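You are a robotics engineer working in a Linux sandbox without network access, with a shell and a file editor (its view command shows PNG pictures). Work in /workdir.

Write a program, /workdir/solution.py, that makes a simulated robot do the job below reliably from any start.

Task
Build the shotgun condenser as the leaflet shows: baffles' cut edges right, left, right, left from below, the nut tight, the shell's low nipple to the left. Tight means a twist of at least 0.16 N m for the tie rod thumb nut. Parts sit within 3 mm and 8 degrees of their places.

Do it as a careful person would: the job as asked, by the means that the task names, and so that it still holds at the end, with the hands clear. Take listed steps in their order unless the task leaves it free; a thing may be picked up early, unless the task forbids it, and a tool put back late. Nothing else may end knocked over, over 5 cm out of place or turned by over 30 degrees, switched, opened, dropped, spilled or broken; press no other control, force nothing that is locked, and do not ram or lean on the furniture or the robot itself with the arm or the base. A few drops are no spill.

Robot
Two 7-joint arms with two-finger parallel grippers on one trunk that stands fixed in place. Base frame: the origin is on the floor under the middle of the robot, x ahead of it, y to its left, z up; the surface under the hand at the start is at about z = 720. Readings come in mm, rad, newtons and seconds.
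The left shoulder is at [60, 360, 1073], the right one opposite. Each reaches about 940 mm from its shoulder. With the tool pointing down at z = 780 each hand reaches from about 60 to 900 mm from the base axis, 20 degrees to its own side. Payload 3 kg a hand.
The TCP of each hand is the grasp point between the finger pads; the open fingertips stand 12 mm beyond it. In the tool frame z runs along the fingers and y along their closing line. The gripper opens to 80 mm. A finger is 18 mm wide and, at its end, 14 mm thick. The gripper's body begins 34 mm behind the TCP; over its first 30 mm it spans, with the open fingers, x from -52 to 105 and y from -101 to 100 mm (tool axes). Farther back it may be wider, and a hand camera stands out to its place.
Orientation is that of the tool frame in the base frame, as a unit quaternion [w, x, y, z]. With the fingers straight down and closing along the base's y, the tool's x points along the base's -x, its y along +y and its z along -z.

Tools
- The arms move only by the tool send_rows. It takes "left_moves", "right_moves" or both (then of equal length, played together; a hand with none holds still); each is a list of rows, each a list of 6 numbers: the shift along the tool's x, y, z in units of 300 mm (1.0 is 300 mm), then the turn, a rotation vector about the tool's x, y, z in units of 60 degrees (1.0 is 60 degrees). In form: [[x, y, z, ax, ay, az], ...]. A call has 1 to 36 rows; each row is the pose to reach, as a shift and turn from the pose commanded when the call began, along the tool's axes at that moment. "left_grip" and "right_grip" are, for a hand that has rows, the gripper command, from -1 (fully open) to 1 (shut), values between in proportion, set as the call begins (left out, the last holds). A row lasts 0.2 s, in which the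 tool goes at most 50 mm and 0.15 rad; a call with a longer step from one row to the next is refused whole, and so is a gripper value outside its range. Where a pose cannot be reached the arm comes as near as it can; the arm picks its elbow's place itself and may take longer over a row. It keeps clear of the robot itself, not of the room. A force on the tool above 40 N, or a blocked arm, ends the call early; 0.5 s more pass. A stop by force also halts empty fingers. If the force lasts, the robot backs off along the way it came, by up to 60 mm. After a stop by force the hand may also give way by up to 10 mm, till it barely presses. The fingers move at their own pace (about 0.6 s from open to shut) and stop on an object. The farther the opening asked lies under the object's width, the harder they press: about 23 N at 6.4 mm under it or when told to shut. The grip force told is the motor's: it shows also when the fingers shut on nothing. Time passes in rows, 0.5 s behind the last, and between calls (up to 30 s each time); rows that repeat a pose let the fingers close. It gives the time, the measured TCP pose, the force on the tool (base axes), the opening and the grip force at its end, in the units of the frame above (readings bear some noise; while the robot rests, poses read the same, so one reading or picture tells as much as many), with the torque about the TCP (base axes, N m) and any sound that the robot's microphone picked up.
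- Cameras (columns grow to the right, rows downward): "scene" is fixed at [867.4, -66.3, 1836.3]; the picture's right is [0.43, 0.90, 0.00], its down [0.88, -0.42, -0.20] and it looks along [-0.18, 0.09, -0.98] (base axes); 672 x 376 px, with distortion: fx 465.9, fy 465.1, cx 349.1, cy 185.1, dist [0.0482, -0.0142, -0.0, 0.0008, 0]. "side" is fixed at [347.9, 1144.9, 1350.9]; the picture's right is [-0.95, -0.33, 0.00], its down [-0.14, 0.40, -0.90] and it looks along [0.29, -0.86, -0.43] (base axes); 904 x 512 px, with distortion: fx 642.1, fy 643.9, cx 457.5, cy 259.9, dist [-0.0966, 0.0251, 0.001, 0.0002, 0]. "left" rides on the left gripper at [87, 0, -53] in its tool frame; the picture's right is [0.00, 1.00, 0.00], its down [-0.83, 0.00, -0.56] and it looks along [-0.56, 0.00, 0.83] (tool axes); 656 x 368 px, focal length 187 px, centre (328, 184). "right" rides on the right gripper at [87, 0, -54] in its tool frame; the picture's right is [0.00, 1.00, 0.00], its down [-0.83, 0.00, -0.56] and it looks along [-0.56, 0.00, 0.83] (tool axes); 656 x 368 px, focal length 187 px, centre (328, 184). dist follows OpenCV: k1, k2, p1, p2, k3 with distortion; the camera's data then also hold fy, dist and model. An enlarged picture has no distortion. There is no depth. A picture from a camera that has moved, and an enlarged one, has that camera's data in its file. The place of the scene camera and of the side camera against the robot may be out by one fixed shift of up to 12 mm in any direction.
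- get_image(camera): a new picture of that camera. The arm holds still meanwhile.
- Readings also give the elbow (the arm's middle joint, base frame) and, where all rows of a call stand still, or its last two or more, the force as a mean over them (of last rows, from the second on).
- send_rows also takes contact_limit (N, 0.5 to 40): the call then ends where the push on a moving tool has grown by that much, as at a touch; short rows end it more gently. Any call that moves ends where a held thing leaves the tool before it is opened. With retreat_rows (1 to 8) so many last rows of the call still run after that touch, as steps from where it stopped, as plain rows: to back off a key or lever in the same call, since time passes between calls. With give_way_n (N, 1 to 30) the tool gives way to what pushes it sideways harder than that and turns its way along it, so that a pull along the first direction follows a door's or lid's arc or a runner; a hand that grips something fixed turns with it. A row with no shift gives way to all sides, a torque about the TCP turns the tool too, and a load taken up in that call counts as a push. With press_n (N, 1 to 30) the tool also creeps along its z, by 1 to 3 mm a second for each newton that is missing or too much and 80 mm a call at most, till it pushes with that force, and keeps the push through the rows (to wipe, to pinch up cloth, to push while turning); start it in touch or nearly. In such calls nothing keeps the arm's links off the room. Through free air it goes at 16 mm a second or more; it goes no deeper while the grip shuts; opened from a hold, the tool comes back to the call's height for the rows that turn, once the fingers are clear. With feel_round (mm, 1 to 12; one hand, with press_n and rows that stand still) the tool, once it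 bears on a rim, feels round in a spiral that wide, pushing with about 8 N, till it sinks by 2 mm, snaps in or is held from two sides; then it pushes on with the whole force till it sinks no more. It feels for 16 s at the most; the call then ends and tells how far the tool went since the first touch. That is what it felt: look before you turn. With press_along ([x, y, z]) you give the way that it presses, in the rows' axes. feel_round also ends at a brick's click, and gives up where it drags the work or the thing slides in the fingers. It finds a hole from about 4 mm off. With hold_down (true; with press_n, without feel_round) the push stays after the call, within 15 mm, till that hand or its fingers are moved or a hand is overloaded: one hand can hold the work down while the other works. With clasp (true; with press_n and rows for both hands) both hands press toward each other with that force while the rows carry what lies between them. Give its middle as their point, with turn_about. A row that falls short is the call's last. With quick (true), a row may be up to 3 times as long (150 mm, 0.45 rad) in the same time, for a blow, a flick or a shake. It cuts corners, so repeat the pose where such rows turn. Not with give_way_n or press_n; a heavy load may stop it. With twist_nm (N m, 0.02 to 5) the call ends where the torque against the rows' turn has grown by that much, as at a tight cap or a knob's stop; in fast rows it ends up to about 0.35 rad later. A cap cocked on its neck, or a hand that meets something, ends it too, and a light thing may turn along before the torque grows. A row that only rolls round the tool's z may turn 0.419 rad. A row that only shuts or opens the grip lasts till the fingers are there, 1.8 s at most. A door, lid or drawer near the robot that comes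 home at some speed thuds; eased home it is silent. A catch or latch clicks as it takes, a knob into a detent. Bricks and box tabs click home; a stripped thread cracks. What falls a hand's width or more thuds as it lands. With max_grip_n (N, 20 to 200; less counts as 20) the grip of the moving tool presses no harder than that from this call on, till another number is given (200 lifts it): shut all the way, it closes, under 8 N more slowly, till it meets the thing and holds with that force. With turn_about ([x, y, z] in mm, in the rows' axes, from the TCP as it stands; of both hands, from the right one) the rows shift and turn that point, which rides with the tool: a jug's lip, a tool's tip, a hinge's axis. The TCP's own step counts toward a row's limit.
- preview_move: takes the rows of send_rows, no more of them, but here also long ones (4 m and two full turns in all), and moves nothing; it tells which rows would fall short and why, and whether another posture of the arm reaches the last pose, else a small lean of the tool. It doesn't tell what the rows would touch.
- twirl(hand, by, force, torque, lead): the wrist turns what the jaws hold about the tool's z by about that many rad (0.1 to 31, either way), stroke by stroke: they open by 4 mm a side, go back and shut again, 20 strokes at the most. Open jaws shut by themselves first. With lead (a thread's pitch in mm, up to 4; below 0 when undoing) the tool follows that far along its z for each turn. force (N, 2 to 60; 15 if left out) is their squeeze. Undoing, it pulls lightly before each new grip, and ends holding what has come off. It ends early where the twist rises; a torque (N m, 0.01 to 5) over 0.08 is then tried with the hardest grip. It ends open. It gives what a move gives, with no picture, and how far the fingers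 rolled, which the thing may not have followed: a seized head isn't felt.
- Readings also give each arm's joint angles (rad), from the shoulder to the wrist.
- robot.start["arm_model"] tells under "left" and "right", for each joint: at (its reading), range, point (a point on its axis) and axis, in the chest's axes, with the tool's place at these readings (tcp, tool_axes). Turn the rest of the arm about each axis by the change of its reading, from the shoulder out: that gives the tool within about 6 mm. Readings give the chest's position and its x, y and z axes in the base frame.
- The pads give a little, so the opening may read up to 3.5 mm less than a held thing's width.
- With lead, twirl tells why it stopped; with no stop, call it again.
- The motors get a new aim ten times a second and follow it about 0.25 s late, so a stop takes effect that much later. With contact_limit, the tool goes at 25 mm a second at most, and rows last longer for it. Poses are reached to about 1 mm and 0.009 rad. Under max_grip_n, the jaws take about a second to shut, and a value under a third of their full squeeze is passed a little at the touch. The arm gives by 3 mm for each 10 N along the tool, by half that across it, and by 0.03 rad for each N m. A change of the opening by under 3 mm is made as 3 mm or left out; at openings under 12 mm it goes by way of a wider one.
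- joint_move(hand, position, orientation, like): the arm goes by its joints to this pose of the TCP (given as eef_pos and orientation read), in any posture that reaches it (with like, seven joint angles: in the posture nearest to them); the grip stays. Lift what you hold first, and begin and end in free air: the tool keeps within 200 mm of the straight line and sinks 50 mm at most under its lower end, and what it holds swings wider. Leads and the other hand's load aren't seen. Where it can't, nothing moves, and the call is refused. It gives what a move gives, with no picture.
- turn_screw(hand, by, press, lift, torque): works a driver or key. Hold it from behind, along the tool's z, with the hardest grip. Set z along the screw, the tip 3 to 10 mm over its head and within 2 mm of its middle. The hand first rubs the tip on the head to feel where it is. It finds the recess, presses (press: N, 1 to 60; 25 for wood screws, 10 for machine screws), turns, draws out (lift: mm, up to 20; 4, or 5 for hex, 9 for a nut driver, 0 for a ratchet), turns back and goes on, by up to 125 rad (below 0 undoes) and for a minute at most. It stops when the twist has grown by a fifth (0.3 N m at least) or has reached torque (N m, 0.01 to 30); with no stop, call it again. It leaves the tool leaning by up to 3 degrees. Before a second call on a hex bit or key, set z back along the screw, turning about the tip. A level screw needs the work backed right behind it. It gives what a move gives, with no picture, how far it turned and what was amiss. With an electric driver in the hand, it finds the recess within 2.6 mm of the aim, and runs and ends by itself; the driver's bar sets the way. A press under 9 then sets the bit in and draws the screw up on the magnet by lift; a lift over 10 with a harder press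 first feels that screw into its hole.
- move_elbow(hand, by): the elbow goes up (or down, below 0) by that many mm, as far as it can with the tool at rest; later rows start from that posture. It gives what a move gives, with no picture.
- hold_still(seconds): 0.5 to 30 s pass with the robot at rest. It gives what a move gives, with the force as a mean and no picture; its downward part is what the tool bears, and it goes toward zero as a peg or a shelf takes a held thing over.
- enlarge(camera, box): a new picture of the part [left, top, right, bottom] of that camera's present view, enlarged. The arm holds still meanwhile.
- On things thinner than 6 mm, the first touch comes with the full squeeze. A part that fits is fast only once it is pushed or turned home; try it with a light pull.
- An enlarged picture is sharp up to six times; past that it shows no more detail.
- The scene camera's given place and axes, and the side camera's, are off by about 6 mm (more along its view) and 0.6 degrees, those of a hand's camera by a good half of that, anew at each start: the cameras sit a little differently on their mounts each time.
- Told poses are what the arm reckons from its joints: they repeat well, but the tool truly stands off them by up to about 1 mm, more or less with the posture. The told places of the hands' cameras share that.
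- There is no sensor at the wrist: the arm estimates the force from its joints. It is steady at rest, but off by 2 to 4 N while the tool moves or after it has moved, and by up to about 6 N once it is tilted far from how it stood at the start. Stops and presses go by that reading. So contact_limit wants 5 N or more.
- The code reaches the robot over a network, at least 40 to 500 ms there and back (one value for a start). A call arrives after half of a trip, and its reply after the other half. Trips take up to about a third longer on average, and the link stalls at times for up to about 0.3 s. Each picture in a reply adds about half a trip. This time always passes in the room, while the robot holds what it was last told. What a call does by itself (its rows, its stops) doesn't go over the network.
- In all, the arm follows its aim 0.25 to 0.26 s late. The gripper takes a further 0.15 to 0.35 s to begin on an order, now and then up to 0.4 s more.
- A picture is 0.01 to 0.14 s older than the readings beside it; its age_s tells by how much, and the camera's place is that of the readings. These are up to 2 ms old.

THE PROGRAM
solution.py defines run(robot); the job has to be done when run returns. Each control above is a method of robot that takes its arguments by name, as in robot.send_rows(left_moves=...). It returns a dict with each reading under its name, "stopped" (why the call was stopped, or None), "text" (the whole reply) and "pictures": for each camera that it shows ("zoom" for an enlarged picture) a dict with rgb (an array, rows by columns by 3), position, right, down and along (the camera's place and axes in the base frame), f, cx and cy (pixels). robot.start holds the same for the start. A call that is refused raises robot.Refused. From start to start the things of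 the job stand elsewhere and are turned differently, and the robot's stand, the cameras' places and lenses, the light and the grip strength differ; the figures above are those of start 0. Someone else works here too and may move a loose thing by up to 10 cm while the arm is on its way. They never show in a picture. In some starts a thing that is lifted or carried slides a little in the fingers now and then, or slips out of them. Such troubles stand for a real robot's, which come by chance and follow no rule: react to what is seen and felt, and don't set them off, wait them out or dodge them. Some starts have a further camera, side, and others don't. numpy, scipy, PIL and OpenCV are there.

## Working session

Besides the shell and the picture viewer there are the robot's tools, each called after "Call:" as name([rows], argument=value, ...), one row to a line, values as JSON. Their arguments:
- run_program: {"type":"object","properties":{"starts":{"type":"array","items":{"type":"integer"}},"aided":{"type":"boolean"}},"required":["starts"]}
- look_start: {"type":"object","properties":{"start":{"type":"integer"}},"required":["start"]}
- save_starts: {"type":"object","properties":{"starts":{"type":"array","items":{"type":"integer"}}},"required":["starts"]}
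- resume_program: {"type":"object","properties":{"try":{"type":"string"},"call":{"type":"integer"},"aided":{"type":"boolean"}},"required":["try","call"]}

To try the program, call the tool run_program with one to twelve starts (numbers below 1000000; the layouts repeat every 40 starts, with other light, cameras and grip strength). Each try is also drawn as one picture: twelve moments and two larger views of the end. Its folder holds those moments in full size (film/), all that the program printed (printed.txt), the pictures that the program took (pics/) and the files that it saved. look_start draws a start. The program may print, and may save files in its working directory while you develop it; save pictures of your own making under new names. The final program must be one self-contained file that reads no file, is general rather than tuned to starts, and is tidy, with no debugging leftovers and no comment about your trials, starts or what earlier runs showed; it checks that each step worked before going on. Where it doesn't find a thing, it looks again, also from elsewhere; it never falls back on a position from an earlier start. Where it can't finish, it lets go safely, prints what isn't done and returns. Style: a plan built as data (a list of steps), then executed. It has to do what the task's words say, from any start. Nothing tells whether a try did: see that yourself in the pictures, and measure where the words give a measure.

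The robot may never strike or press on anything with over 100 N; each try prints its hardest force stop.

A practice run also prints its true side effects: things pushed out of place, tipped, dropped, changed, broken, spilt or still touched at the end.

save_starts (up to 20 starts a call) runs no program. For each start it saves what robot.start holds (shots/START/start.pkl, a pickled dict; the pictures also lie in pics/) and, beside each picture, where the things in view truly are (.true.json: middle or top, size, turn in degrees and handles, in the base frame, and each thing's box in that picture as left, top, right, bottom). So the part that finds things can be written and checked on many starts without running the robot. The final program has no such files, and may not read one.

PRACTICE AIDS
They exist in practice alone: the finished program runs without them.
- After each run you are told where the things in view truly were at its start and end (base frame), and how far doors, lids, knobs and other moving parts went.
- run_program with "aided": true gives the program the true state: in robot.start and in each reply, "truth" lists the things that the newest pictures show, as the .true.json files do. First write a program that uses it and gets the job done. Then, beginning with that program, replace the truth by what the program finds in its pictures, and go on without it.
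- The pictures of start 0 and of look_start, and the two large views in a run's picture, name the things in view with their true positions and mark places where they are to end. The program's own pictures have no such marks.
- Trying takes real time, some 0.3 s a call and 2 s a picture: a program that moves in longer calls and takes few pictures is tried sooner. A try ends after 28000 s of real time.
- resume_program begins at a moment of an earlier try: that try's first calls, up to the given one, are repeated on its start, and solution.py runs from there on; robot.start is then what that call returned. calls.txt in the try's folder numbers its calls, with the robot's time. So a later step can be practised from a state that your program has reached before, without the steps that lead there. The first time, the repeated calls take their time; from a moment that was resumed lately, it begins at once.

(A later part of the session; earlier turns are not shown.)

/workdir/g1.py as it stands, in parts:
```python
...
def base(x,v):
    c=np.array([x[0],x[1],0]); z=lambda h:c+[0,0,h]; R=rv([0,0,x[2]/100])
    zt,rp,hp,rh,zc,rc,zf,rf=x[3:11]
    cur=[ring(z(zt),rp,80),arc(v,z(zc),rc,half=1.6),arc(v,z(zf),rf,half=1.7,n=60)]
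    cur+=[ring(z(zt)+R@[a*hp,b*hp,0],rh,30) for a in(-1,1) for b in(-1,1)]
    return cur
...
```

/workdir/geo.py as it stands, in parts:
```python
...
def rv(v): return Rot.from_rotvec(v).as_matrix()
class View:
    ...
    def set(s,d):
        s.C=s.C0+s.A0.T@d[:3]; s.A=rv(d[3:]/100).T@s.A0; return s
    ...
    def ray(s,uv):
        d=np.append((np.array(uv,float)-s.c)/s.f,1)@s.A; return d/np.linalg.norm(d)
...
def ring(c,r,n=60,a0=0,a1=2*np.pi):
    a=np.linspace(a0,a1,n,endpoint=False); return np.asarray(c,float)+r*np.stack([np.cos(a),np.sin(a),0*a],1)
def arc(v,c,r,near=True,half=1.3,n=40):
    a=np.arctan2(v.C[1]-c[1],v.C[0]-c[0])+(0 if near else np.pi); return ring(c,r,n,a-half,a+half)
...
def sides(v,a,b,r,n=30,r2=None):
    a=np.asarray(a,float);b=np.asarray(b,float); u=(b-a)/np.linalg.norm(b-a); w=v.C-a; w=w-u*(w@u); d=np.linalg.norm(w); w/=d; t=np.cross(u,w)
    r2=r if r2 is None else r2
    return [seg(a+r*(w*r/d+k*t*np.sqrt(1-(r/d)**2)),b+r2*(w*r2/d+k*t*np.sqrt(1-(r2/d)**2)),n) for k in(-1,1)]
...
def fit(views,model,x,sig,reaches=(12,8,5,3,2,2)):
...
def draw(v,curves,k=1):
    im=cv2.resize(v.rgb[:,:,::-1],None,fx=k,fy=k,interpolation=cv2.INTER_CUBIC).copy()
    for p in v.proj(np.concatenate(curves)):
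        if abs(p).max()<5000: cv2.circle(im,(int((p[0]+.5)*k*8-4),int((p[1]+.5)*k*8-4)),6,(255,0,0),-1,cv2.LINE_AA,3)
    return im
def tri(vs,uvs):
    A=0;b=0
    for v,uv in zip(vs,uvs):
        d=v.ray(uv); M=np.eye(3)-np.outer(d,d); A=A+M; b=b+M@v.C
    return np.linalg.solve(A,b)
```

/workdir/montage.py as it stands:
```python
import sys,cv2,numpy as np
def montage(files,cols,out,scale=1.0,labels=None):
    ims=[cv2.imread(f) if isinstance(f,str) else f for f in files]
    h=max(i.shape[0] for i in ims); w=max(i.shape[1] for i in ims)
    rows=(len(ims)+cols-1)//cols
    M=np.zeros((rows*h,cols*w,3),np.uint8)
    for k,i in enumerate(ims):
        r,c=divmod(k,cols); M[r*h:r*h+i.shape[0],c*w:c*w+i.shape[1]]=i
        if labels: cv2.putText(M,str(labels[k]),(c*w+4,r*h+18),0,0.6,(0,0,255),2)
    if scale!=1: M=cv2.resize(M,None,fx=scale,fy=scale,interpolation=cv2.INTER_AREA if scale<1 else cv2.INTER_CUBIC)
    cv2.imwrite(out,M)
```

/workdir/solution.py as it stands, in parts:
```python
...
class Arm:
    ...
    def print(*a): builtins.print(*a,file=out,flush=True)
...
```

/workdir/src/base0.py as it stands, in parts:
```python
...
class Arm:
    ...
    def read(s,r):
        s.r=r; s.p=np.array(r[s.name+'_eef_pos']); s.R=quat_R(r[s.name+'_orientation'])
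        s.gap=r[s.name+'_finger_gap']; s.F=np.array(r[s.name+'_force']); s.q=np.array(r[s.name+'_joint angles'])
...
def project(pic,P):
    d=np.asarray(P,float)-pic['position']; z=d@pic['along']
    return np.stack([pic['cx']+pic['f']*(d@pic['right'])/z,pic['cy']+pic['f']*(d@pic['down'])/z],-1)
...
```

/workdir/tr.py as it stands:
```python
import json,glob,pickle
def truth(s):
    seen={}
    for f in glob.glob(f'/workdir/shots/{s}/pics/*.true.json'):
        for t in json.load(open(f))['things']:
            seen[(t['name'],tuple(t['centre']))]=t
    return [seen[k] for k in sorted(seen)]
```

View /workdir/v/a.png

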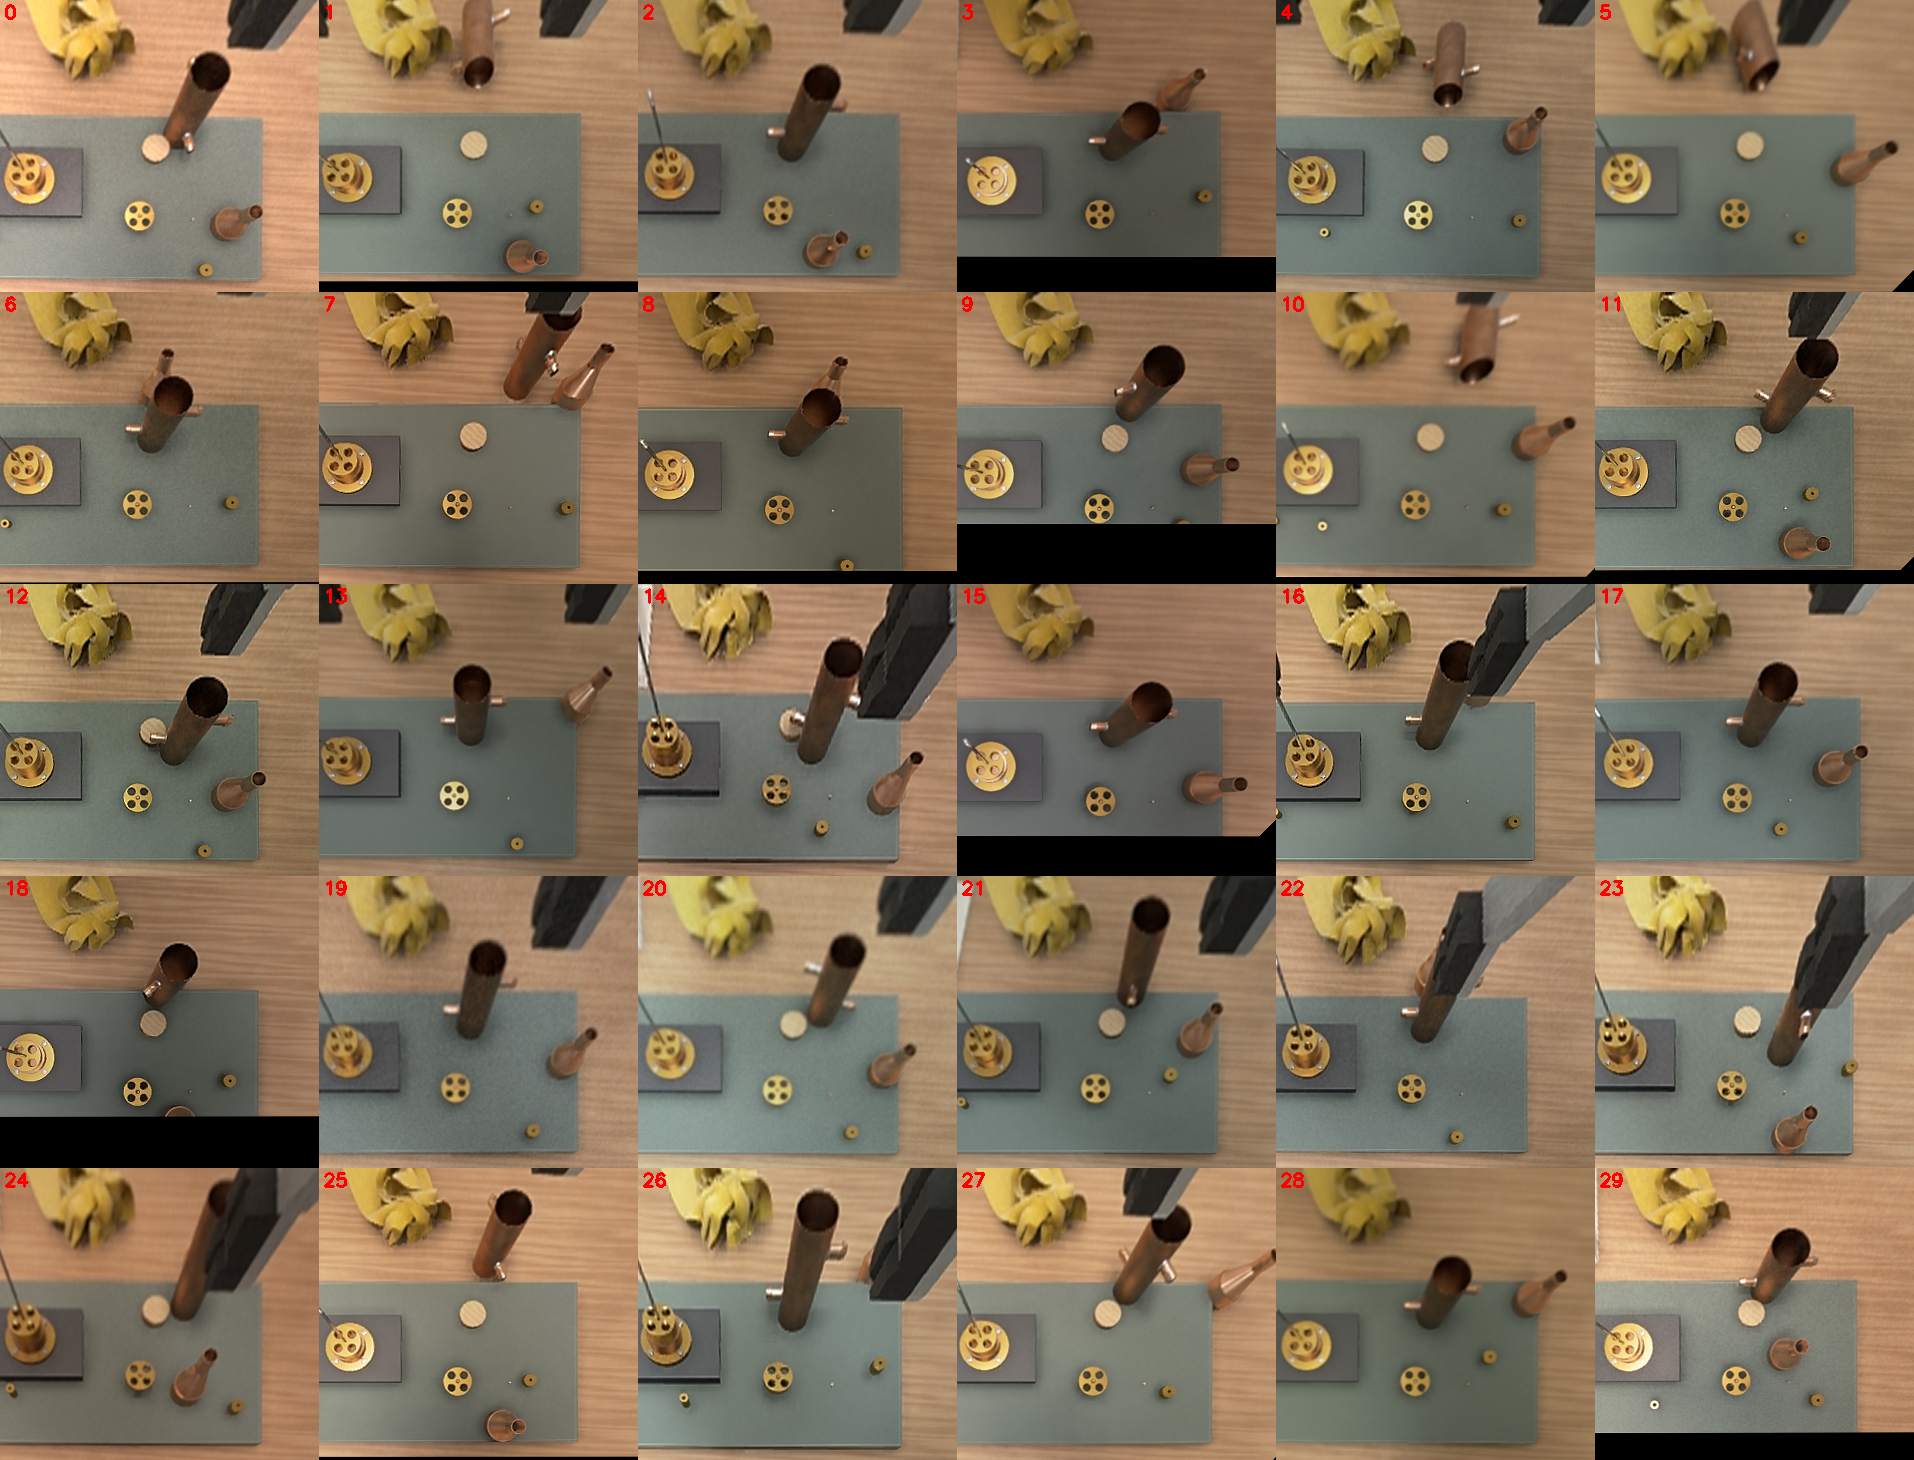

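```bash
cd /workdir; cat > g4.py <<'E'
from geo import *
from montage import montage
np.set_printoptions(precision=2,suppress=True,linewidth=150)
L=pickle.load(open('runs/005_start1/log.pkl','rb'))
V=[View(l[-1]).set(np.load('cam5.npy')) for l in L]
out=[]
def go(P,vs,f,reach=(10,8,6,5,4,3,2,2),sig={}):
    K=list(P); m=lambda x,i,v:f(type('P',(),dict(zip(K,x))),v)
    x,sd,q=fit(vs,m,list(P.values()),[sig.get(k,5) for k in K],reach)
    print({k:(round(float(a),2),round(float(b),2)) for k,a,b in zip(K,x,sd)},q)
    out.extend(draw(v,m(x,0,v)) for v in vs[:2])
n=tri([V[17],V[19],V[23]],[(244,286),(287,272),(374,242)]); print('nut',n)
def nut(p,v):
    z=lambda h:np.array([p.x,p.y,h])
    return [ring(z(p.z),p.rh,30),ring(z(p.z),p.rt,40),arc(v,z(p.zk),p.r,half=1.2),arc(v,z(732.2),p.rb,half=.6)]+sides(v,z(p.zk),z(p.z-1),p.r,8)
go(dict(x=n[0],y=n[1],z=n[2],rh=2.5,rt=9.3,r=10,zk=736.5,rb=7),[V[23],V[19],V[17]],nut,(6,5,4,3,2,2))
print('nut peg',tri([V[17],V[19],V[23]],[(558,189),(559,157),(371,98)]))
c=tri([V[25],V[26]],[(333,280),(333,280)]); print('cone',c)
for i,pts in ((25,[(333,57),(333,95),(333,107),(333,206),(333,262)]),):
    for uv in pts:
        for r in (29.5,26,11):
            d=V[i].ray(uv); t=(500-r-V[i].C[0])/d[0]; print(uv,r,(V[i].C+t*d)[2].round(1),end=' | ')
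        print()
def cone(p,v):
    z=lambda h:np.array([p.x,p.y,h])
    return [ring(z(p.z),p.rn,40),ring(z(p.z),p.ri,30),arc(v,z(p.zn),p.rn,half=1.2),arc(v,z(p.zs),p.rs,half=2),arc(v,z(p.zs),p.rc,half=1.6),arc(v,z(p.zb),p.rs,half=1.2)]+sides(v,z(p.zn),z(p.z),p.rn,10)+sides(v,z(p.zb),z(p.zs),p.rs,10)
go(dict(x=c[0],y=c[1],z=c[2],rn=11,ri=10,zn=782,zs=748,rs=29.5,rc=26.5,zb=732),[V[25],V[26]],cone)
# shell
a=tri([V[27],V[28]],[(329,83),(329,193)]); print('near end',a)
print('near nipple tip',tri([V[27],V[28]],[(433,124),(523,168)]),'far nipple tip',tri([V[27],V[29]],[(229,257),(243,152)]),'far nipple root',tri([V[27],V[29]],[(281,246),(268,178)]))
def shell(p,v):
    R=rv([0,0,p.a/100])@rv([0,np.pi/2,0]); o=np.array([p.x,p.y,p.z])
    return [o+ring([0,0,0],p.r,60)@R.T,o+ring([0,0,p.l],p.r,30,np.pi-1.1,np.pi+1.1)@R.T]+sides(v,o,o+R[:,2]*p.l,p.r,30)
go(dict(x=821,y=-271,z=747,a=3,r=27,l=103.5),[V[27],V[29],V[28]],shell)
montage(out,3,'v/a.png')
E
python3 g4.py
```

```text
nut [ 588.07 -376.23  747.43]
{'x': (588.03, 0.08), 'y': (-376.24, 0.13), 'z': (747.52, 0.1), 'rh': (2.85, 0.06), 'rt': (10.71, 0.07), 'r': (9.87, 0.09), 'zk': (735.68, 0.17), 'rb': (7.2, 0.15)} (np.float32(0.56991565), np.float64(0.29806866997986836))
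nut peg [ 575.38 -335.62  736.04]
cone [ 499.98 -349.98  799.76]
(333, 57) 29.5 733.5 | (333, 57) 26 729.5 | (333, 57) 11 712.1 | 
(333, 95) 29.5 751.1 | (333, 95) 26 747.5 | (333, 95) 11 732.3 | 
(333, 107) 29.5 756.2 | (333, 107) 26 752.8 | (333, 107) 11 738.2 | 
(333, 206) 29.5 792.7 | (333, 206) 26 790.3 | (333, 206) 11 780.1 | 
(333, 262) 29.5 809.6 | (333, 262) 26 807.7 | (333, 262) 11 799.5 | 
{'x': (499.96, 0.07), 'y': (-350.17, 0.07), 'z': (800.36, 0.11), 'rn': (11.31, 0.09), 'ri': (11.33, 0.15), 'zn': (780.36, 0.15), 'zs': (749.72, 0.18), 'rs': (28.64, 0.1), 'rc': (28.65, 0.13), 'zb': (732.28, 0.25)} (np.float32(0.86632746), np.float64(0.26862192357091264))
near end [ 821.89 -270.38  749.08]
near nipple tip [ 851.54 -219.83  723.49] far nipple tip [ 895.64 -314.21  770.25] far nipple root [ 895.87 -292.48  760.83]
{'x': (821.63, 0.16), 'y': (-270.49, 0.11), 'z': (747.0, 0.16), 'a': (2.83, 0.26), 'r': (26.74, 0.08), 'l': (103.74, 0.25)} (np.float32(0.61236274), np.float64(0.42247526450728556))
```

View /workdir/v/a.png

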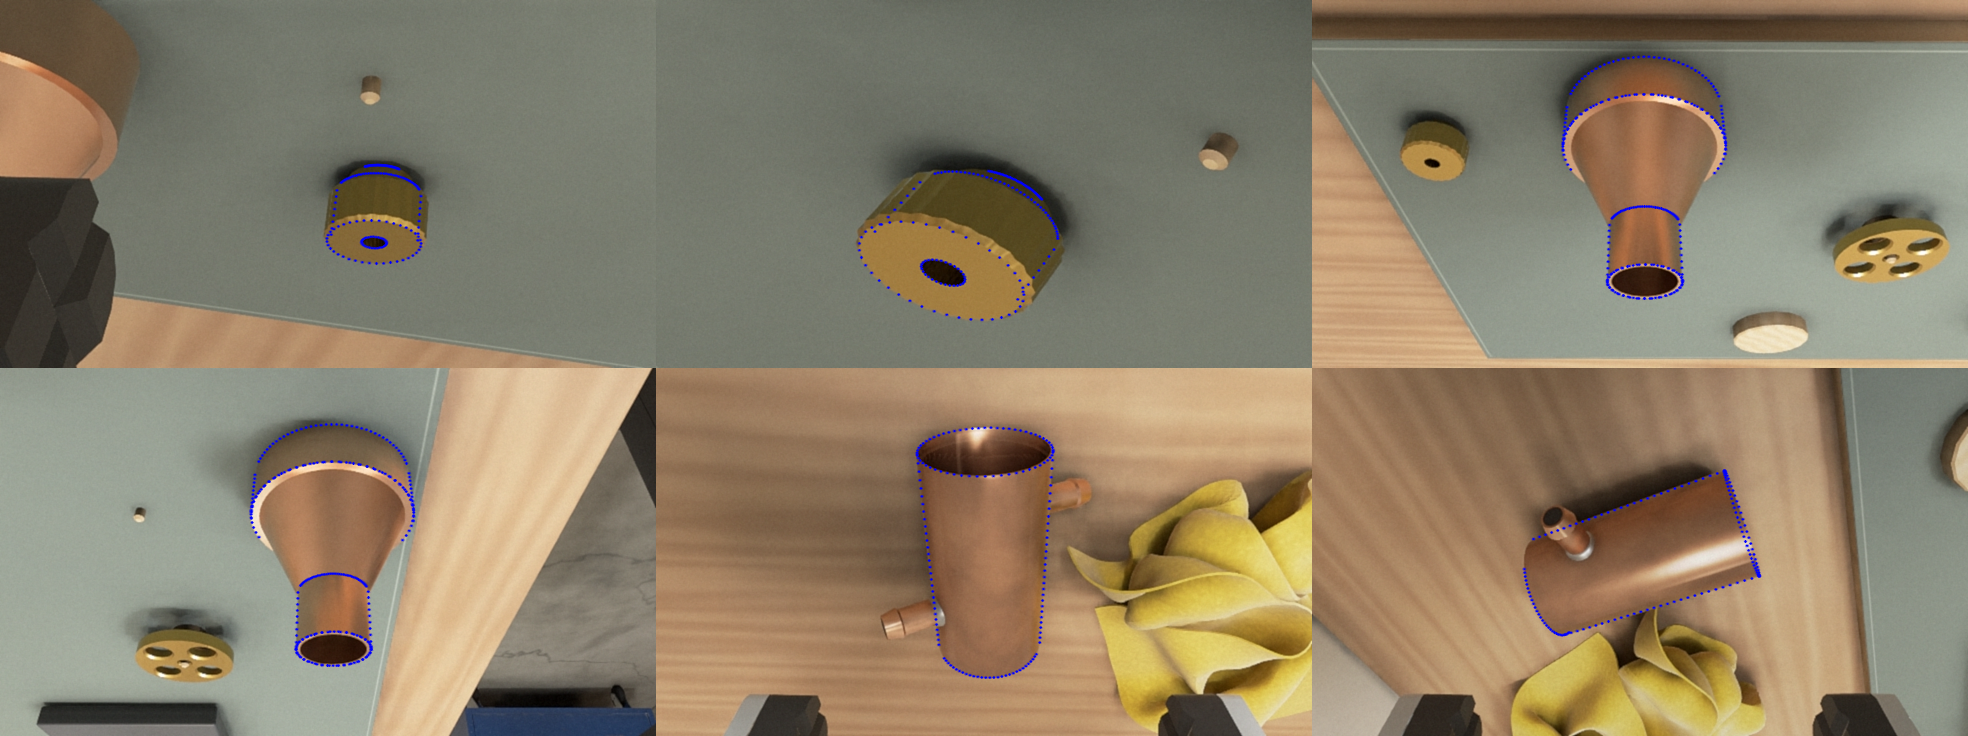

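```bash
cd /workdir; python3 - <<'E'
import pickle,numpy as np
from scipy.spatial.transform import Rotation as Rot
np.set_printoptions(precision=3,suppress=True)
for s in (0,1,2,3,7,14,23):
    d=pickle.load(open(f'shots/{s}/start.pkl','rb'))
    for h in('left','right'):
        q=d[h+'_orientation']; R=Rot.from_quat([*q[1:],q[0]]).as_matrix(); p=d['pictures'][h]
        print(s,h,R.T@(p['position']-d[h+'_eef_pos']),R.T@p['along'],p['f'],p['cx'],p['cy'],p['rgb'].shape,d['arm_model'][h]['point'][0],end=' | ')
    print()
E
cat > src/10_geometry.py <<'E'
"""Builds the shotgun condenser.

The hand cameras are calibrated on the condenser's base. Every part is then found by matching
its edges, taken, measured in the fingers against the base, put on and checked in a picture.
Lengths are in mm, angles in degrees unless a name says otherwise, poses are 4 x 4 matrices.
"""
import itertools
from dataclasses import dataclass, field

import cv2
import numpy as np
from scipy.spatial.transform import Rotation

# ---------------------------------------------------------------- poses

X, Y, Z = np.eye(3)
DOWN = np.diag([-1.0, 1.0, -1.0, 1.0])


def shift(x=0.0, y=0.0, z=0.0):
    pose = np.eye(4)
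    pose[:3, 3] = x, y, z
    return pose


def turn(axis, degrees):
    pose = np.eye(4)
    pose[:3, :3] = Rotation.from_rotvec(np.multiply(axis, degrees), degrees=True).as_matrix()
    return pose


def inverse(pose):
    return np.linalg.inv(pose)


def apply(pose, points):
    return np.asarray(points, float) @ pose[:3, :3].T + pose[:3, 3]


def unit(vectors):
    return vectors / (np.linalg.norm(vectors, axis=-1, keepdims=True) + 1e-12)


def rotation_of(pose):
    """The pose's turn as a rotation vector."""
    return Rotation.from_matrix(pose[:3, :3]).as_rotvec(degrees=True)


def twist(vector):
    """The pose of a shift and a rotation vector."""
    return shift(*vector[:3]) @ turn(vector[3:], 1.0)


def about(point, motion):
    """The motion, carried out about a point."""
    return shift(*point) @ motion @ shift(*-np.asarray(point))


def placed_at(pose, position):
    moved = pose.copy()
    moved[:3, 3] = position
    return moved


def angle_between(a, b):
    return np.degrees(np.arccos(np.clip(unit(a) @ unit(b), -1, 1)))


def bearing(vector):
    return np.degrees(np.arctan2(vector[1], vector[0]))


def wrap(degrees, middle=0.0, period=360.0):
    return (degrees - middle + period / 2) % period - period / 2 + middle


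def tool_turn(yaw, pitch=0.0, roll=0.0):
    """Fingers down; a positive pitch points them away from the hand's camera."""
    return turn(Z, yaw) @ turn(X, roll) @ turn(Y, -pitch) @ DOWN


def tool_angles(pose):
    yaw, roll, pitch = Rotation.from_matrix((pose @ DOWN)[:3, :3]).as_euler("ZXY", degrees=True)
    return np.array([yaw, -pitch, roll])


# ---------------------------------------------------------------- shapes

class Solids:
    """Boxes and cylinders, each given as (pose of its middle, half sizes, is round)."""

    def __init__(self, members):
        self.members = list(members)
        self.poses = np.array([m[0] for m in self.members]).reshape(-1, 4, 4)
        self.halves = np.array([m[1] for m in self.members], float).reshape(-1, 1, 3)
        self.round = np.array([m[2] for m in self.members], bool).reshape(-1, 1)

    def __add__(self, other):
        return Solids(self.members + other.members)

    def at(self, pose):
        return Solids((pose @ p, half, is_round) for p, half, is_round in self.members)

    def local(self, points):
        return (points[None] - self.poses[:, None, :3, 3]) @ self.poses[:, :3, :3]

    def distance(self, points):
        """Each point's distance from the nearest solid, below zero inside one."""
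        local = self.local(points)
        over = np.abs(local) - self.halves
        radial = np.hypot(local[..., 0], local[..., 1]) - self.halves[..., 0]
        over[..., 0] = np.where(self.round, radial, over[..., 0])
        over[..., 1] = np.where(self.round, -1e3, over[..., 1])
        outside = np.linalg.norm(np.maximum(over, 0), axis=-1)
        return (outside + np.minimum(over.max(-1), 0)).min(0, initial=1e3)

    def hide(self, points, eye):
        """Which of the points a solid hides from the eye."""
        start = self.local(points)
        way = self.local(eye[None]) - start + 1e-9
        half = self.halves - 0.25
        ends = np.stack([(-half - start) / way, (half - start) / way])
        enter, leave = ends.min(0).max(-1), ends.max(0).min(-1)
        a = (way[..., :2] ** 2).sum(-1)
        b = (way[..., :2] * start[..., :2]).sum(-1)
        root = np.sqrt(np.maximum(b * b - a * ((start[..., :2] ** 2).sum(-1) - half[..., 0] ** 2), 0))
        enter = np.where(self.round, np.maximum(enter, (-b - root) / a), enter)
        leave = np.where(self.round, np.minimum(leave, (-b + root) / a), leave)
        return (np.maximum(enter, 0) < np.minimum(leave, 1)).any(0)


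class Shape:
    """A rigid thing: its sharp edges, its round walls, its solids and points on its surface."""

    def __init__(self):
        self.edges = np.zeros((0, 2, 3))
        self.walls = []
        self.solids = Solids([])
        self.cloud = np.zeros((0, 3))

    @staticmethod
    def circle(radius, z, count):
        angles = (np.arange(count) + 0.5) * 2 * np.pi / count
        out = np.stack([np.cos(angles), np.sin(angles), np.zeros(count)], 1)
        return radius * out + z * Z, np.cross(Z, out)

    def add_edge(self, points, tangents):
        self.edges = np.concatenate([self.edges, np.stack([points, tangents], 1)])
        return self

    def ring(self, radius, z, on=np.eye(4)):
        points, tangents = self.circle(radius, z, int(20 + 2 * radius))
        return self.add_edge(apply(on, points), tangents @ on[:3, :3].T)

    def line(self, a, b):
        way = np.subtract(b, a, dtype=float)
        count = int(4 + np.linalg.norm(way) / 6)
        points = np.add(a, np.linspace(0.1, 0.9, count)[:, None] * way)
        return self.add_edge(points, np.tile(unit(way), (count, 1)))

    def keep_edges(self, test):
        self.edges = self.edges[test(self.edges[:, 0])]
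        return self

    def barrel(self, z0, z1, r0, r1=None, on=np.eye(4), outlined=True):
        """A cylinder, or a cone's frustum, along z."""
        r1 = r0 if r1 is None else r1
        if outlined:
            self.walls.append((apply(on, z0 * Z), apply(on, z1 * Z), r0, r1))
        count = 1 if r0 == r1 else 5
        heights, radii = np.linspace(z0, z1, count + 1), np.linspace(r0, r1, count + 1)
        for k in range(count):
            radius, half = radii[k:k + 2].min(), (heights[k + 1] - heights[k]) / 2
            self.solids += Solids([(on @ shift(z=heights[k] + half), (radius, radius, half), True)])
        for t in np.linspace(0, 1, int(2 + (z1 - z0) / 12)):
            radius = r0 + t * (r1 - r0)
            points = self.circle(radius, z0 + t * (z1 - z0), int(6 + 1.2 * radius))[0]
            self.cloud = np.concatenate([self.cloud, apply(on, points)])
        return self

    def box(self, xs, ys, zs, on=np.eye(4), spacing=20.0):
        low, high = np.sort([xs, ys, zs], axis=1).T.astype(float)
        self.solids += Solids([(on @ shift(*(low + high) / 2), (high - low) / 2, False)])
        if spacing:
            steps = [np.linspace(a, b, int(2 + (b - a) / spacing)) for a, b in zip(low, high)]
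            grid = np.stack(np.meshgrid(*steps), -1).reshape(-1, 3)
            on_edge = ((grid == low) | (grid == high)).sum(1) >= 2
            self.cloud = np.concatenate([self.cloud, apply(on, grid[on_edge])])
        return self

    def outline(self, pose, eye, blockers=None):
        """Points and tangents of the edges that show from the eye."""
        eye_local = apply(inverse(pose), eye)
        pieces = [self.edges]
        for a, b, ra, rb in self.walls:
            length = np.linalg.norm(b - a)
            axis = (b - a) / length
            height = (eye_local - a) @ axis
            out = eye_local - a - height * axis
            cosine = (ra + (rb - ra) * height / length) / (np.linalg.norm(out) + 1e-9)
            if abs(cosine) > 0.9:
                continue
            t = np.linspace(0.08, 0.92, int(5 + length / 4))[:, None]
            for side in (-1, 1):
                rim = cosine * unit(out) + side * np.sqrt(1 - cosine ** 2) * np.cross(axis, unit(out))
                way = b + rb * rim - a - ra * rim
                pieces.append(np.stack([a + ra * rim + t * way, np.tile(unit(way), (len(t), 1))], 1))
        edges = np.concatenate(pieces)
        edges = edges[~self.solids.hide(edges[:, 0], eye_local)]
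        points, tangents = apply(pose, edges[:, 0]), edges[:, 1] @ pose[:3, :3].T
        if blockers is not None:
            shown = ~blockers.hide(points, eye)
            points, tangents = points[shown], tangents[shown]
        return points, tangents


E
cat > src/20_kit.py <<'E'
# ---------------------------------------------------------------- the kit
# A part's origin is the middle of its underside as built. The station's origin is where the
# tie rod's axis meets the mat's top.

HOLES = [(11, -11), (11, 11), (-11, -11), (-11, 11)]
TABLE_Z, PLATE_Z, SEAT_Z, PLUG_Z, ROD_TIP_Z = -12.0, 16.0, 36.0, 48.0, 151.0
TUBE_LENGTH, SHELL_LENGTH, SPACER_HEIGHT, BAFFLE_THICKNESS, SHEET_THICKNESS = 103.0, 103.7, 15.0, 2.0, 6.0
CUT_Y = 13.5
MAT_X, MAT_Y = (-168, 122), (-415, 415)
TUBE_PEGS = [(80, y) for y in (180, 240, 300, 360)]
BAFFLE_PINS = [(0, y) for y in (135, 215, 295, 375)]
SPACER_PEGS = [(-80, y) for y in (115, 165, 215, 265, 315)]
SHEET_PIN, NUT_PEG, SHELL_DISC = (-60, -190), (-60, -290), (65, -220)
PIN_SEAT_Z = 12.0


def base_shape():
    shape = Shape().box((-60, 60), (-90, 90), (0, PLATE_Z))
    corners = [(-59.3, -89.3), (59.3, -89.3), (59.3, 89.3), (-59.3, 89.3)]
    for a, b in zip(corners, corners[1:] + corners[:1]):
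        shape.line((*a, PLATE_Z), (*b, PLATE_Z))
    for z0, z1, radius in ((PLATE_Z, 22, 42), (22, SEAT_Z, 28.5), (SEAT_Z, PLUG_Z, 25)):
        shape.barrel(z0, z1, radius).ring(radius, z0).ring(radius, z1)
    for hole in HOLES:
        shape.ring(7.45, PLUG_Z, shift(*hole))
    return shape.barrel(PLUG_Z, ROD_TIP_Z, 2.45)


def tube_shape():
    return Shape().barrel(0, TUBE_LENGTH, 6.35).ring(6.35, 0).ring(6.35, TUBE_LENGTH).ring(5.55, TUBE_LENGTH)


def spacer_shape():
    shape = Shape().barrel(0, SPACER_HEIGHT, 7.6)
    for z in (0, SPACER_HEIGHT):
        shape.ring(7.6, z).ring(3.9, z)
    return shape


def baffle_shape():
    top = BAFFLE_THICKNESS
    shape = Shape().barrel(0, top, 24.8, outlined=False).ring(24.8, 0).ring(24.8, top).ring(3.2, top)
    for hole in HOLES:
        shape.ring(7.2, top, shift(*hole))
    shape.keep_edges(lambda points: points[:, 1] < CUT_Y - 0.5)
    shape.cloud = shape.cloud[shape.cloud[:, 1] < CUT_Y]
    return shape.line((-4.2, CUT_Y, top), (4.2, CUT_Y, top))


def sheet_shape():
    top = SHEET_THICKNESS
    shape = Shape().barrel(0, top, 25, outlined=False).ring(25, 0).ring(25, top).ring(3.9, top)
    for hole in HOLES:
        shape.ring(7.65, top, shift(*hole))
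    return shape


def nut_shape():
    shape = Shape().barrel(0, 3.5, 7.6, outlined=False).barrel(3.5, 15.5, 11.3)
    return shape.ring(7.6, 0).ring(2.85, 0).ring(11.3, 3.6).ring(10.8, 15.5).ring(2.85, 15.5)


def shell_shape(nipples=True):
    """The low nipple points along +y."""
    shape = Shape().barrel(0, SHELL_LENGTH, 26.8).ring(26.8, 0).ring(26.8, SHELL_LENGTH)
    for z, side in ((31, 1), (SHELL_LENGTH - 31, -1)) if nipples else ():
        on = shift(z=z) @ turn(X, -90 * side)
        shape.barrel(28, 45, 5.5, on=on).barrel(45, 52, 6.2, 5.0, on=on).ring(5.0, 52, on).ring(6.5, 27.5, on)
    return shape


def cone_shape():
    shape = Shape().barrel(0, 17.5, 28.7).barrel(17.5, 48, 26.2, 11.3).barrel(48, 68, 11.3)
    return shape.ring(28.7, 0).ring(28.7, 17.5).ring(11.3, 48).ring(11.3, 68).ring(10.0, 68)


def fixtures_shape():
    """The table, the mat with its pegs, and the leaflet's easel."""
    shape = Shape().box((-800, 800), (-1200, 1200), (TABLE_Z - 60, TABLE_Z), spacing=None)
    shape.box(MAT_X, MAT_Y, (TABLE_Z, 0), spacing=None)
    posts = ([(p, 5.2, 25) for p in TUBE_PEGS] + [(p, 2.6, 8) for p in SPACER_PEGS]
             + [(p, 9, PIN_SEAT_Z) for p in BAFFLE_PINS + [SHEET_PIN]]
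             + [(p, 2.6, 19) for p in BAFFLE_PINS + [SHEET_PIN]] + [(NUT_PEG, 2.2, 5), (SHELL_DISC, 23, 6)])
    for place, radius, height in posts:
        shape.barrel(0, height, radius, on=shift(*place))
    return shape.box((0, 30), (50, 480), (0, 300), on=shift(190, 0, TABLE_Z) @ turn(Y, 30), spacing=None)


def finger_shape(opening):
    """The fingers in the tool's frame."""
    shape = Shape()
    for side in (-1, 1):
        inner = side * opening / 2
        shape.box((-9, 9), (inner, inner + side * 14), (-7, 9), spacing=5)
        shape.box((-7, 7), (inner, inner + side * 14), (9, 12), spacing=5)
        shape.box((-10, 10), (inner + side * 6, inner + side * 21), (-16, -7), spacing=10)
        shape.box((-11, 11), (inner + side * 3, inner + side * 27), (-34, -16), spacing=10)
    return shape


def palm_shape():
    """The gripper's body, its camera and the wrist in the tool's frame."""
    return (Shape().box((-22, 22), (-102, 102), (-105, -34)).box((-56, 32), (-24, 24), (-105, -50))
            .box((22, 114), (-20, 20), (-120, -56)).barrel(-270, -105, 58))


BASE, FIXTURES, PALM = base_shape(), fixtures_shape(), palm_shape()


E
cat > src/30_vision.py <<'E'
# ---------------------------------------------------------------- matching shapes to pictures

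class View:
    """A picture and its camera; mount corrects the camera's told pose."""

    def __init__(self, picture, mount, blockers=None):
        u, _, vt = np.linalg.svd(np.array([picture["right"], picture["down"], picture["along"]], float).T)
        self.told = shift(*picture["position"])
        self.told[:3, :3] = u @ vt
        self.camera = self.told @ mount
        self.focal = picture["f"]
        self.centre = np.array([picture["cx"], picture["cy"]], float)
        self.image = cv2.GaussianBlur(picture["rgb"].astype(np.float32), (0, 0), 0.8)
        self.size = np.array(self.image.shape[1::-1])
        self.blockers = blockers
        self.fields = {}

    @property
    def eye(self):
        return self.camera[:3, 3]

    def local(self, points):
        return (np.asarray(points, float) - self.eye) @ self.camera[:3, :3]

    def project(self, points):
        local = self.local(points)
        return self.centre + self.focal * local[..., :2] / np.maximum(local[..., 2:], 1.0)

    def pixels_per_mm(self, point):
        return self.focal / max(self.local(point)[2], 20.0)

    def shows(self, pixels, margin=2):
        return ((pixels > margin) & (pixels < self.size - 1 - margin)).all(-1)

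    def outline(self, shape, pose):
        """The shape's unhidden edge points, their pixels, and the edge's normals there."""
        points, tangents = shape.outline(pose, self.eye, self.blockers)
        pixels = self.project(points)
        along = unit(self.project(points + 0.1 * tangents) - pixels)
        return points, pixels, along[:, ::-1] * (1, -1)

    def edge_field(self, scale):
        """Edge strength (0 to 1) and doubled edge angle as a complex picture, shrunk by scale."""
        if scale not in self.fields:
            image = cv2.resize(self.image, None, fx=1 / scale, fy=1 / scale, interpolation=cv2.INTER_AREA)
            if scale > 1:
                image = cv2.GaussianBlur(image, (0, 0), 0.6)
            slope = (cv2.Sobel(image, -1, 1, 0) + 1j * cv2.Sobel(image, -1, 0, 1)) / 8
            doubled = (slope * slope).sum(-1) / ((np.abs(slope) ** 2).sum(-1) + 16.0)
            self.fields[scale] = np.pad(doubled, 1).astype(np.complex64)
        return self.fields[scale]

    def agreement(self, shape, pose, offsets, tolerance, most_points):
        """How well the picture's edges follow the outline, for each offset of the pose."""
        points, _, normals = self.outline(shape, pose)
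        if len(points) < 8:
            return np.zeros(len(offsets))
        chosen = np.linspace(0, len(points) - 1, min(len(points), most_points)).astype(int)
        scale = int(np.clip(round(tolerance * self.pixels_per_mm(points.mean(0))), 1, 16))
        edge_field = self.edge_field(scale)
        local = (self.local(points[chosen])[None] + (offsets @ self.camera[:3, :3])[:, None]).astype(np.float32)
        zoom = np.float32(self.focal / scale) / np.maximum(local[..., 2], 1)
        origin = ((self.centre + 0.5) / scale + 1).astype(np.float32)
        columns = np.clip(local[..., 0] * zoom + origin[0], 0, edge_field.shape[1] - 1).astype(np.int32)
        rows = np.clip(local[..., 1] * zoom + origin[1], 0, edge_field.shape[0] - 1).astype(np.int32)
        expected = (normals[chosen, 0] - 1j * normals[chosen, 1]) ** 2
        return (edge_field[rows, columns] * expected.astype(np.complex64)).real.mean(1)

    def nearest_edges(self, pixels, normals, reach):
        """The signed distance along each normal to the likeliest edge, and a weight for it."""
        steps = np.arange(-reach - 1, reach + 1.01, 0.5)
        line = pixels[:, None] + normals[:, None] * steps[:, None]
        along = (normals[:, ::-1] * (1, -1))[:, None]
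        colours = sum(cv2.remap(self.image, (line + k * along).astype(np.float32), None, cv2.INTER_LINEAR,
                                borderMode=cv2.BORDER_REPLICATE) for k in (-1, 0, 1)) / 3
        slope = np.linalg.norm(colours[:, 2:] - colours[:, :-2], axis=2)
        before, here, after, steps = slope[:, :-2], slope[:, 1:-1], slope[:, 2:], steps[2:-2]
        merit = ((here >= after) & (here > before)) * np.minimum(here, 15) * np.exp(-(steps / reach) ** 2)
        best = np.arange(len(pixels)), merit.argmax(1)
        bend = np.minimum(before[best] - 2 * here[best] + after[best], -1e-6)
        distance = steps[best[1]] + np.clip(0.25 * (before[best] - after[best]) / bend, -0.5, 0.5)
        return distance, np.clip((here[best] - 1.5) / 5, 0, 1) * (merit[best] > 0)

    def constraints(self, shape, pose, reach_mm):
        """Edge points, how their pixels move across the edge per mm, their misses and weights."""
        points, pixels, normals = self.outline(shape, pose)
        shown = self.shows(pixels)
        if not shown.any():
            return np.zeros((0, 3)), np.zeros((0, 3)), np.zeros(0), np.zeros(0), np.zeros(0)
        points, pixels, normals = points[shown], pixels[shown], normals[shown]
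        reach = float(np.clip(round(reach_mm * self.pixels_per_mm(points.mean(0))), 2, 24))
        misses, weights = self.nearest_edges(pixels, normals, reach)
        depthwise = -((pixels - self.centre) * normals).sum(1, keepdims=True)
        slopes = np.hstack([self.focal * normals, depthwise]) / self.local(points)[:, 2:]
        return points, slopes @ self.camera[:3, :3].T, misses, weights, np.full(len(points), reach)


def motion_rows(points, slopes, pose):
    """How the edge pixels move with a twist in the pose's own axes."""
    axes = pose[:3, :3]
    return np.hstack([slopes @ axes, np.radians(np.cross(points - pose[:3, 3], slopes) @ axes)])


def robust_step(rows, misses, weights, reaches, spread, so_far):
    """The change that best explains the misses, held back by the prior's spread."""
    prior = 1 / np.maximum(spread, 1e-4) ** 2
    step = np.zeros(len(prior))
    for _ in range(6):
        trust = weights / (1 + (3 * (misses - rows @ step) / reaches) ** 2) ** 2 / 4
        step = np.linalg.solve((rows.T * trust) @ rows + np.diag(prior), (rows.T * trust) @ misses - prior * so_far)
    return step


def quality(views, shape, pose):
    """The share of the outline that the pictures bear out, from about 0 to 1."""
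    return float(np.mean([v.agreement(shape, pose, np.zeros((1, 3)), 0.25, 999)[0] for v in views]))


def refine(views, shape, pose, spread, pivot=None, reach=2.0):
    """Fits the pose to the edges; spread is its doubt as a twist about the pivot's axes."""
    pivot = pose if pivot is None else pivot
    relative, total = inverse(pivot) @ pose, np.zeros(6)
    for reach_mm in np.geomspace(reach, 0.35, 7):
        found = [v.constraints(shape, pivot @ relative, reach_mm) for v in views]
        points, slopes, *rest = map(np.concatenate, zip(*found))
        step = robust_step(motion_rows(points, slopes, pivot), *rest, np.array(spread, float), total)
        pivot, total = pivot @ twist(step), total + step
    return pivot @ relative


def search(views, shape, poses, offsets, tolerance, count=1, most_points=70):
    """The best matches among the poses, each tried at all offsets, as (score, pose)."""
    matches = []
    for pose in poses:
        scores = sum(v.agreement(shape, pose, offsets, tolerance, most_points) for v in views) / len(views)
        for _ in range(count):
            best = scores.argmax()
            matches.append((float(scores[best]), shift(*offsets[best]) @ pose))
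            scores[np.linalg.norm(offsets - offsets[best], axis=1) < 5 * tolerance] = -1
    return sorted(matches, key=lambda match: -match[0])


def grid(step, x=0.0, y=0.0, z=0.0):
    """Offsets within the given distances from zero."""
    axes = [step * np.arange(-int(size / step), int(size / step) + 1) for size in (x, y, z)]
    return np.stack(np.meshgrid(*axes), -1).reshape(-1, 3)


def calibrate(views, pose):
    """The base's pose and the camera's mount that together fit views from several sides."""
    spread = np.array([20, 20, 20, 0.1, 0.1, 5, 4, 4, 4, 0.5, 0.5, 0.5])
    mount, total = np.eye(4), np.zeros(12)
    seen = [search([v], BASE, [pose], grid(1.0, 14, 14), 1.0, most_points=200)[0][1] for v in views]
    for stage, reach_mm in enumerate((0, 0, 2.5, 2.0, 1.5, 1.0, 0.7, 0.5, 0.4, 0.4)):
        blocks = []
        for view, rough in zip(views, seen):
            points, slopes, misses, weights, reaches = view.constraints(BASE, pose, reach_mm)
            if stage < 2:
                view_shift = view.told @ inverse(view.camera) @ (pose[:3, 3].tolist() + [1])
                misses = slopes @ (view.camera[:3, :3] @ view.told[:3, :3].T @ (rough[:3, 3] - view_shift[:3]))
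                weights, reaches = np.full(len(points), 0.02), np.full(len(points), 60.0)
            rows = np.hstack([motion_rows(points, slopes, pose), -motion_rows(points, slopes, view.camera)])
            blocks.append((rows, misses, weights, reaches))
        step = robust_step(*map(np.concatenate, zip(*blocks)), spread, total)
        pose, mount, total = pose @ twist(step[:6]), mount @ twist(step[6:]), total + step
        for view in views:
            view.camera = view.told @ mount
    return pose, mount


E
cat > t1.py <<'E'
import pickle,time
exec(''.join(open(f'src/{n}.py').read() for n in('10_geometry','20_kit','30_vision')))
np.set_printoptions(precision=2,suppress=True,linewidth=150)
L=pickle.load(open('runs/005_start1/log.pkl','rb'))
for p0 in ((635,-45,732),(640,-41,734),(630,-49,729)):
    t=time.time()
    V=[View(L[i][-1],np.eye(4)) for i in range(0,16,2)]
    P,M=calibrate(V,shift(*p0))
    print(P[:3,3],rotation_of(P),M[:3,3],rotation_of(M),[round(quality([v],BASE,P),2) for v in V],time.time()-t)
# base search in the start pictures
from tr import truth
for s in range(0,30,3):
    d=pickle.load(open(f'shots/{s}/start.pkl','rb')); v=View(d['pictures']['right'],np.eye(4))
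    sh=[t for t in truth(s) if t['name']=='brass tube sheet'][0]; B=np.array(sh['centre'][:2])+[60,190]
    t=time.time()
    m=search([v],BASE,[shift(x,y,732) for x in (550,670,790) for y in (-160,-40,80)],grid(2.5,60,60),2.5,count=2,most_points=120)
    print(s,[(round(a,2),(p[:2,3]-B).round().tolist()) for a,p in m[:4]],round(time.time()-t,2))
E
python3 t1.py
```

```text
0 left [ 86.696  -0.327 -52.273] [-0.563 -0.002  0.826] 186.7 328.0 184.0 (368, 656, 3) [60.0, 360.0, 0.0] | 0 right [ 86.9  -0.1 -54.2] [-0.562 -0.002  0.827] 186.7 328.0 184.0 (368, 656, 3) [60.0, -360.0, 0.0] | 
1 left [ 86.4   0.6 -51.7] [-0.561  0.001  0.828] 186.7 328.0 184.0 (368, 656, 3) [60.0, 360.0, 0.0] | 1 right [ 86.3   0.  -54. ] [-0.561  0.     0.828] 186.7 328.0 184.0 (368, 656, 3) [60.0, -360.0, 0.0] | 
2 left [ 86.2   0.4 -52.4] [-0.562  0.     0.827] 186.7 328.0 184.0 (368, 656, 3) [60.0, 360.0, 0.0] | 2 right [ 86.7  -0.2 -53.9] [-0.563  0.001  0.827] 186.7 328.0 184.0 (368, 656, 3) [60.0, -360.0, 0.0] | 
3 left [ 87.1  -0.8 -52.4] [-0.564 -0.001  0.826] 186.7 328.0 184.0 (368, 656, 3) [60.0, 360.0, 0.0] | 3 right [ 86.7   0.2 -53.9] [-0.564 -0.001  0.826] 186.7 328.0 184.0 (368, 656, 3) [60.0, -360.0, 0.0] | 
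7 left [ 87.001  -0.226 -52.2  ] [-0.562  0.     0.827] 186.7 328.0 184.0 (368, 656, 3) [60.0, 360.0, 0.0] | 7 right [ 86.6   0.3 -53.8] [-0.562  0.001  0.827] 186.7 328.0 184.0 (368, 656, 3) [60.0, -360.0, 0.0] | 
14 left [ 87.3    -0.404 -51.999] [-0.563  0.003  0.827] 186.7 328.0 184.0 (368, 656, 3) [60.0, 360.0, 0.0] | 14 right [ 86.9   0.3 -53.9] [-0.562  0.001  0.827] 186.7 328.0 184.0 (368, 656, 3) [60.0, -360.0, 0.0] | 
23 left [ 86.996  -0.2   -52.274] [-0.562 -0.     0.827] 186.7 328.0 184.0 (368, 656, 3) [60.0, 360.0, 0.0] | 23 right [ 86.4     0.073 -53.8  ] [-0.563  0.001  0.826] 186.7 328.0 184.0 (368, 656, 3) [60.0, -360.0, 0.0] | 
[634.96 -45.14 732.5 ] [ 0.02  0.09 -0.53] [-1.06 -1.09  1.69] [ 0.2  -0.04  0.35] [0.76, 0.89, 0.8, 0.78, 0.79, 0.73, 0.74, 0.74] 0.6818602085113525
[634.96 -45.14 732.49] [ 0.02  0.09 -0.52] [-1.06 -1.09  1.7 ] [ 0.2  -0.04  0.35] [0.76, 0.89, 0.8, 0.79, 0.79, 0.73, 0.74, 0.74] 0.5158472061157227
[634.96 -45.14 732.49] [ 0.02  0.09 -0.52] [-1.06 -1.1   1.7 ] [ 0.2  -0.04  0.35] [0.76, 0.89, 0.8, 0.79, 0.79, 0.73, 0.74, 0.74] 0.5928540229797363
0 [(0.75, [-2.0, 2.0]), (0.37, [-10.0, -5.0]), (0.36, [-25.0, 2.0]), (0.33, [-2.0, -18.0])] 0.1
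3 [(0.75, [0.0, -5.0]), (0.63, [0.0, -5.0]), (0.3, [-20.0, -5.0]), (0.27, [-18.0, -5.0])] 0.11
6 [(0.73, [2.0, 5.0]), (0.46, [-62.0, -182.0]), (0.33, [-18.0, 5.0]), (0.29, [-10.0, 15.0])] 0.1
9 [(0.7, [0.0, -2.0]), (0.42, [-60.0, -188.0]), (0.37, [-2.0, -22.0]), (0.27, [2.0, 15.0])] 0.1
12 [(0.75, [-2.0, 2.0]), (0.39, [-75.0, -182.0]), (0.34, [-72.0, -180.0]), (0.32, [-10.0, -8.0])] 0.1
15 [(0.6, [-2.0, -2.0]), (0.42, [-12.0, -12.0]), (0.29, [-10.0, 115.0]), (0.26, [-8.0, 185.0])] 0.1
18 [(0.6, [-2.0, 2.0]), (0.37, [0.0, -18.0]), (0.29, [0.0, 115.0]), (0.28, [182.0, 225.0])] 0.1
21 [(0.67, [0.0, 0.0]), (0.49, [-5.0, -2.0]), (0.32, [-5.0, -20.0]), (0.29, [12.0, 5.0])] 0.1
24 [(0.66, [5.0, 0.0]), (0.39, [-10.0, -5.0]), (0.23, [-162.0, 260.0]), (0.22, [-25.0, 182.0])] 0.1
27 [(0.68, [0.0, 8.0]), (0.34, [-20.0, 10.0]), (0.32, [0.0, -12.0]), (0.29, [175.0, 232.0])] 0.1
```

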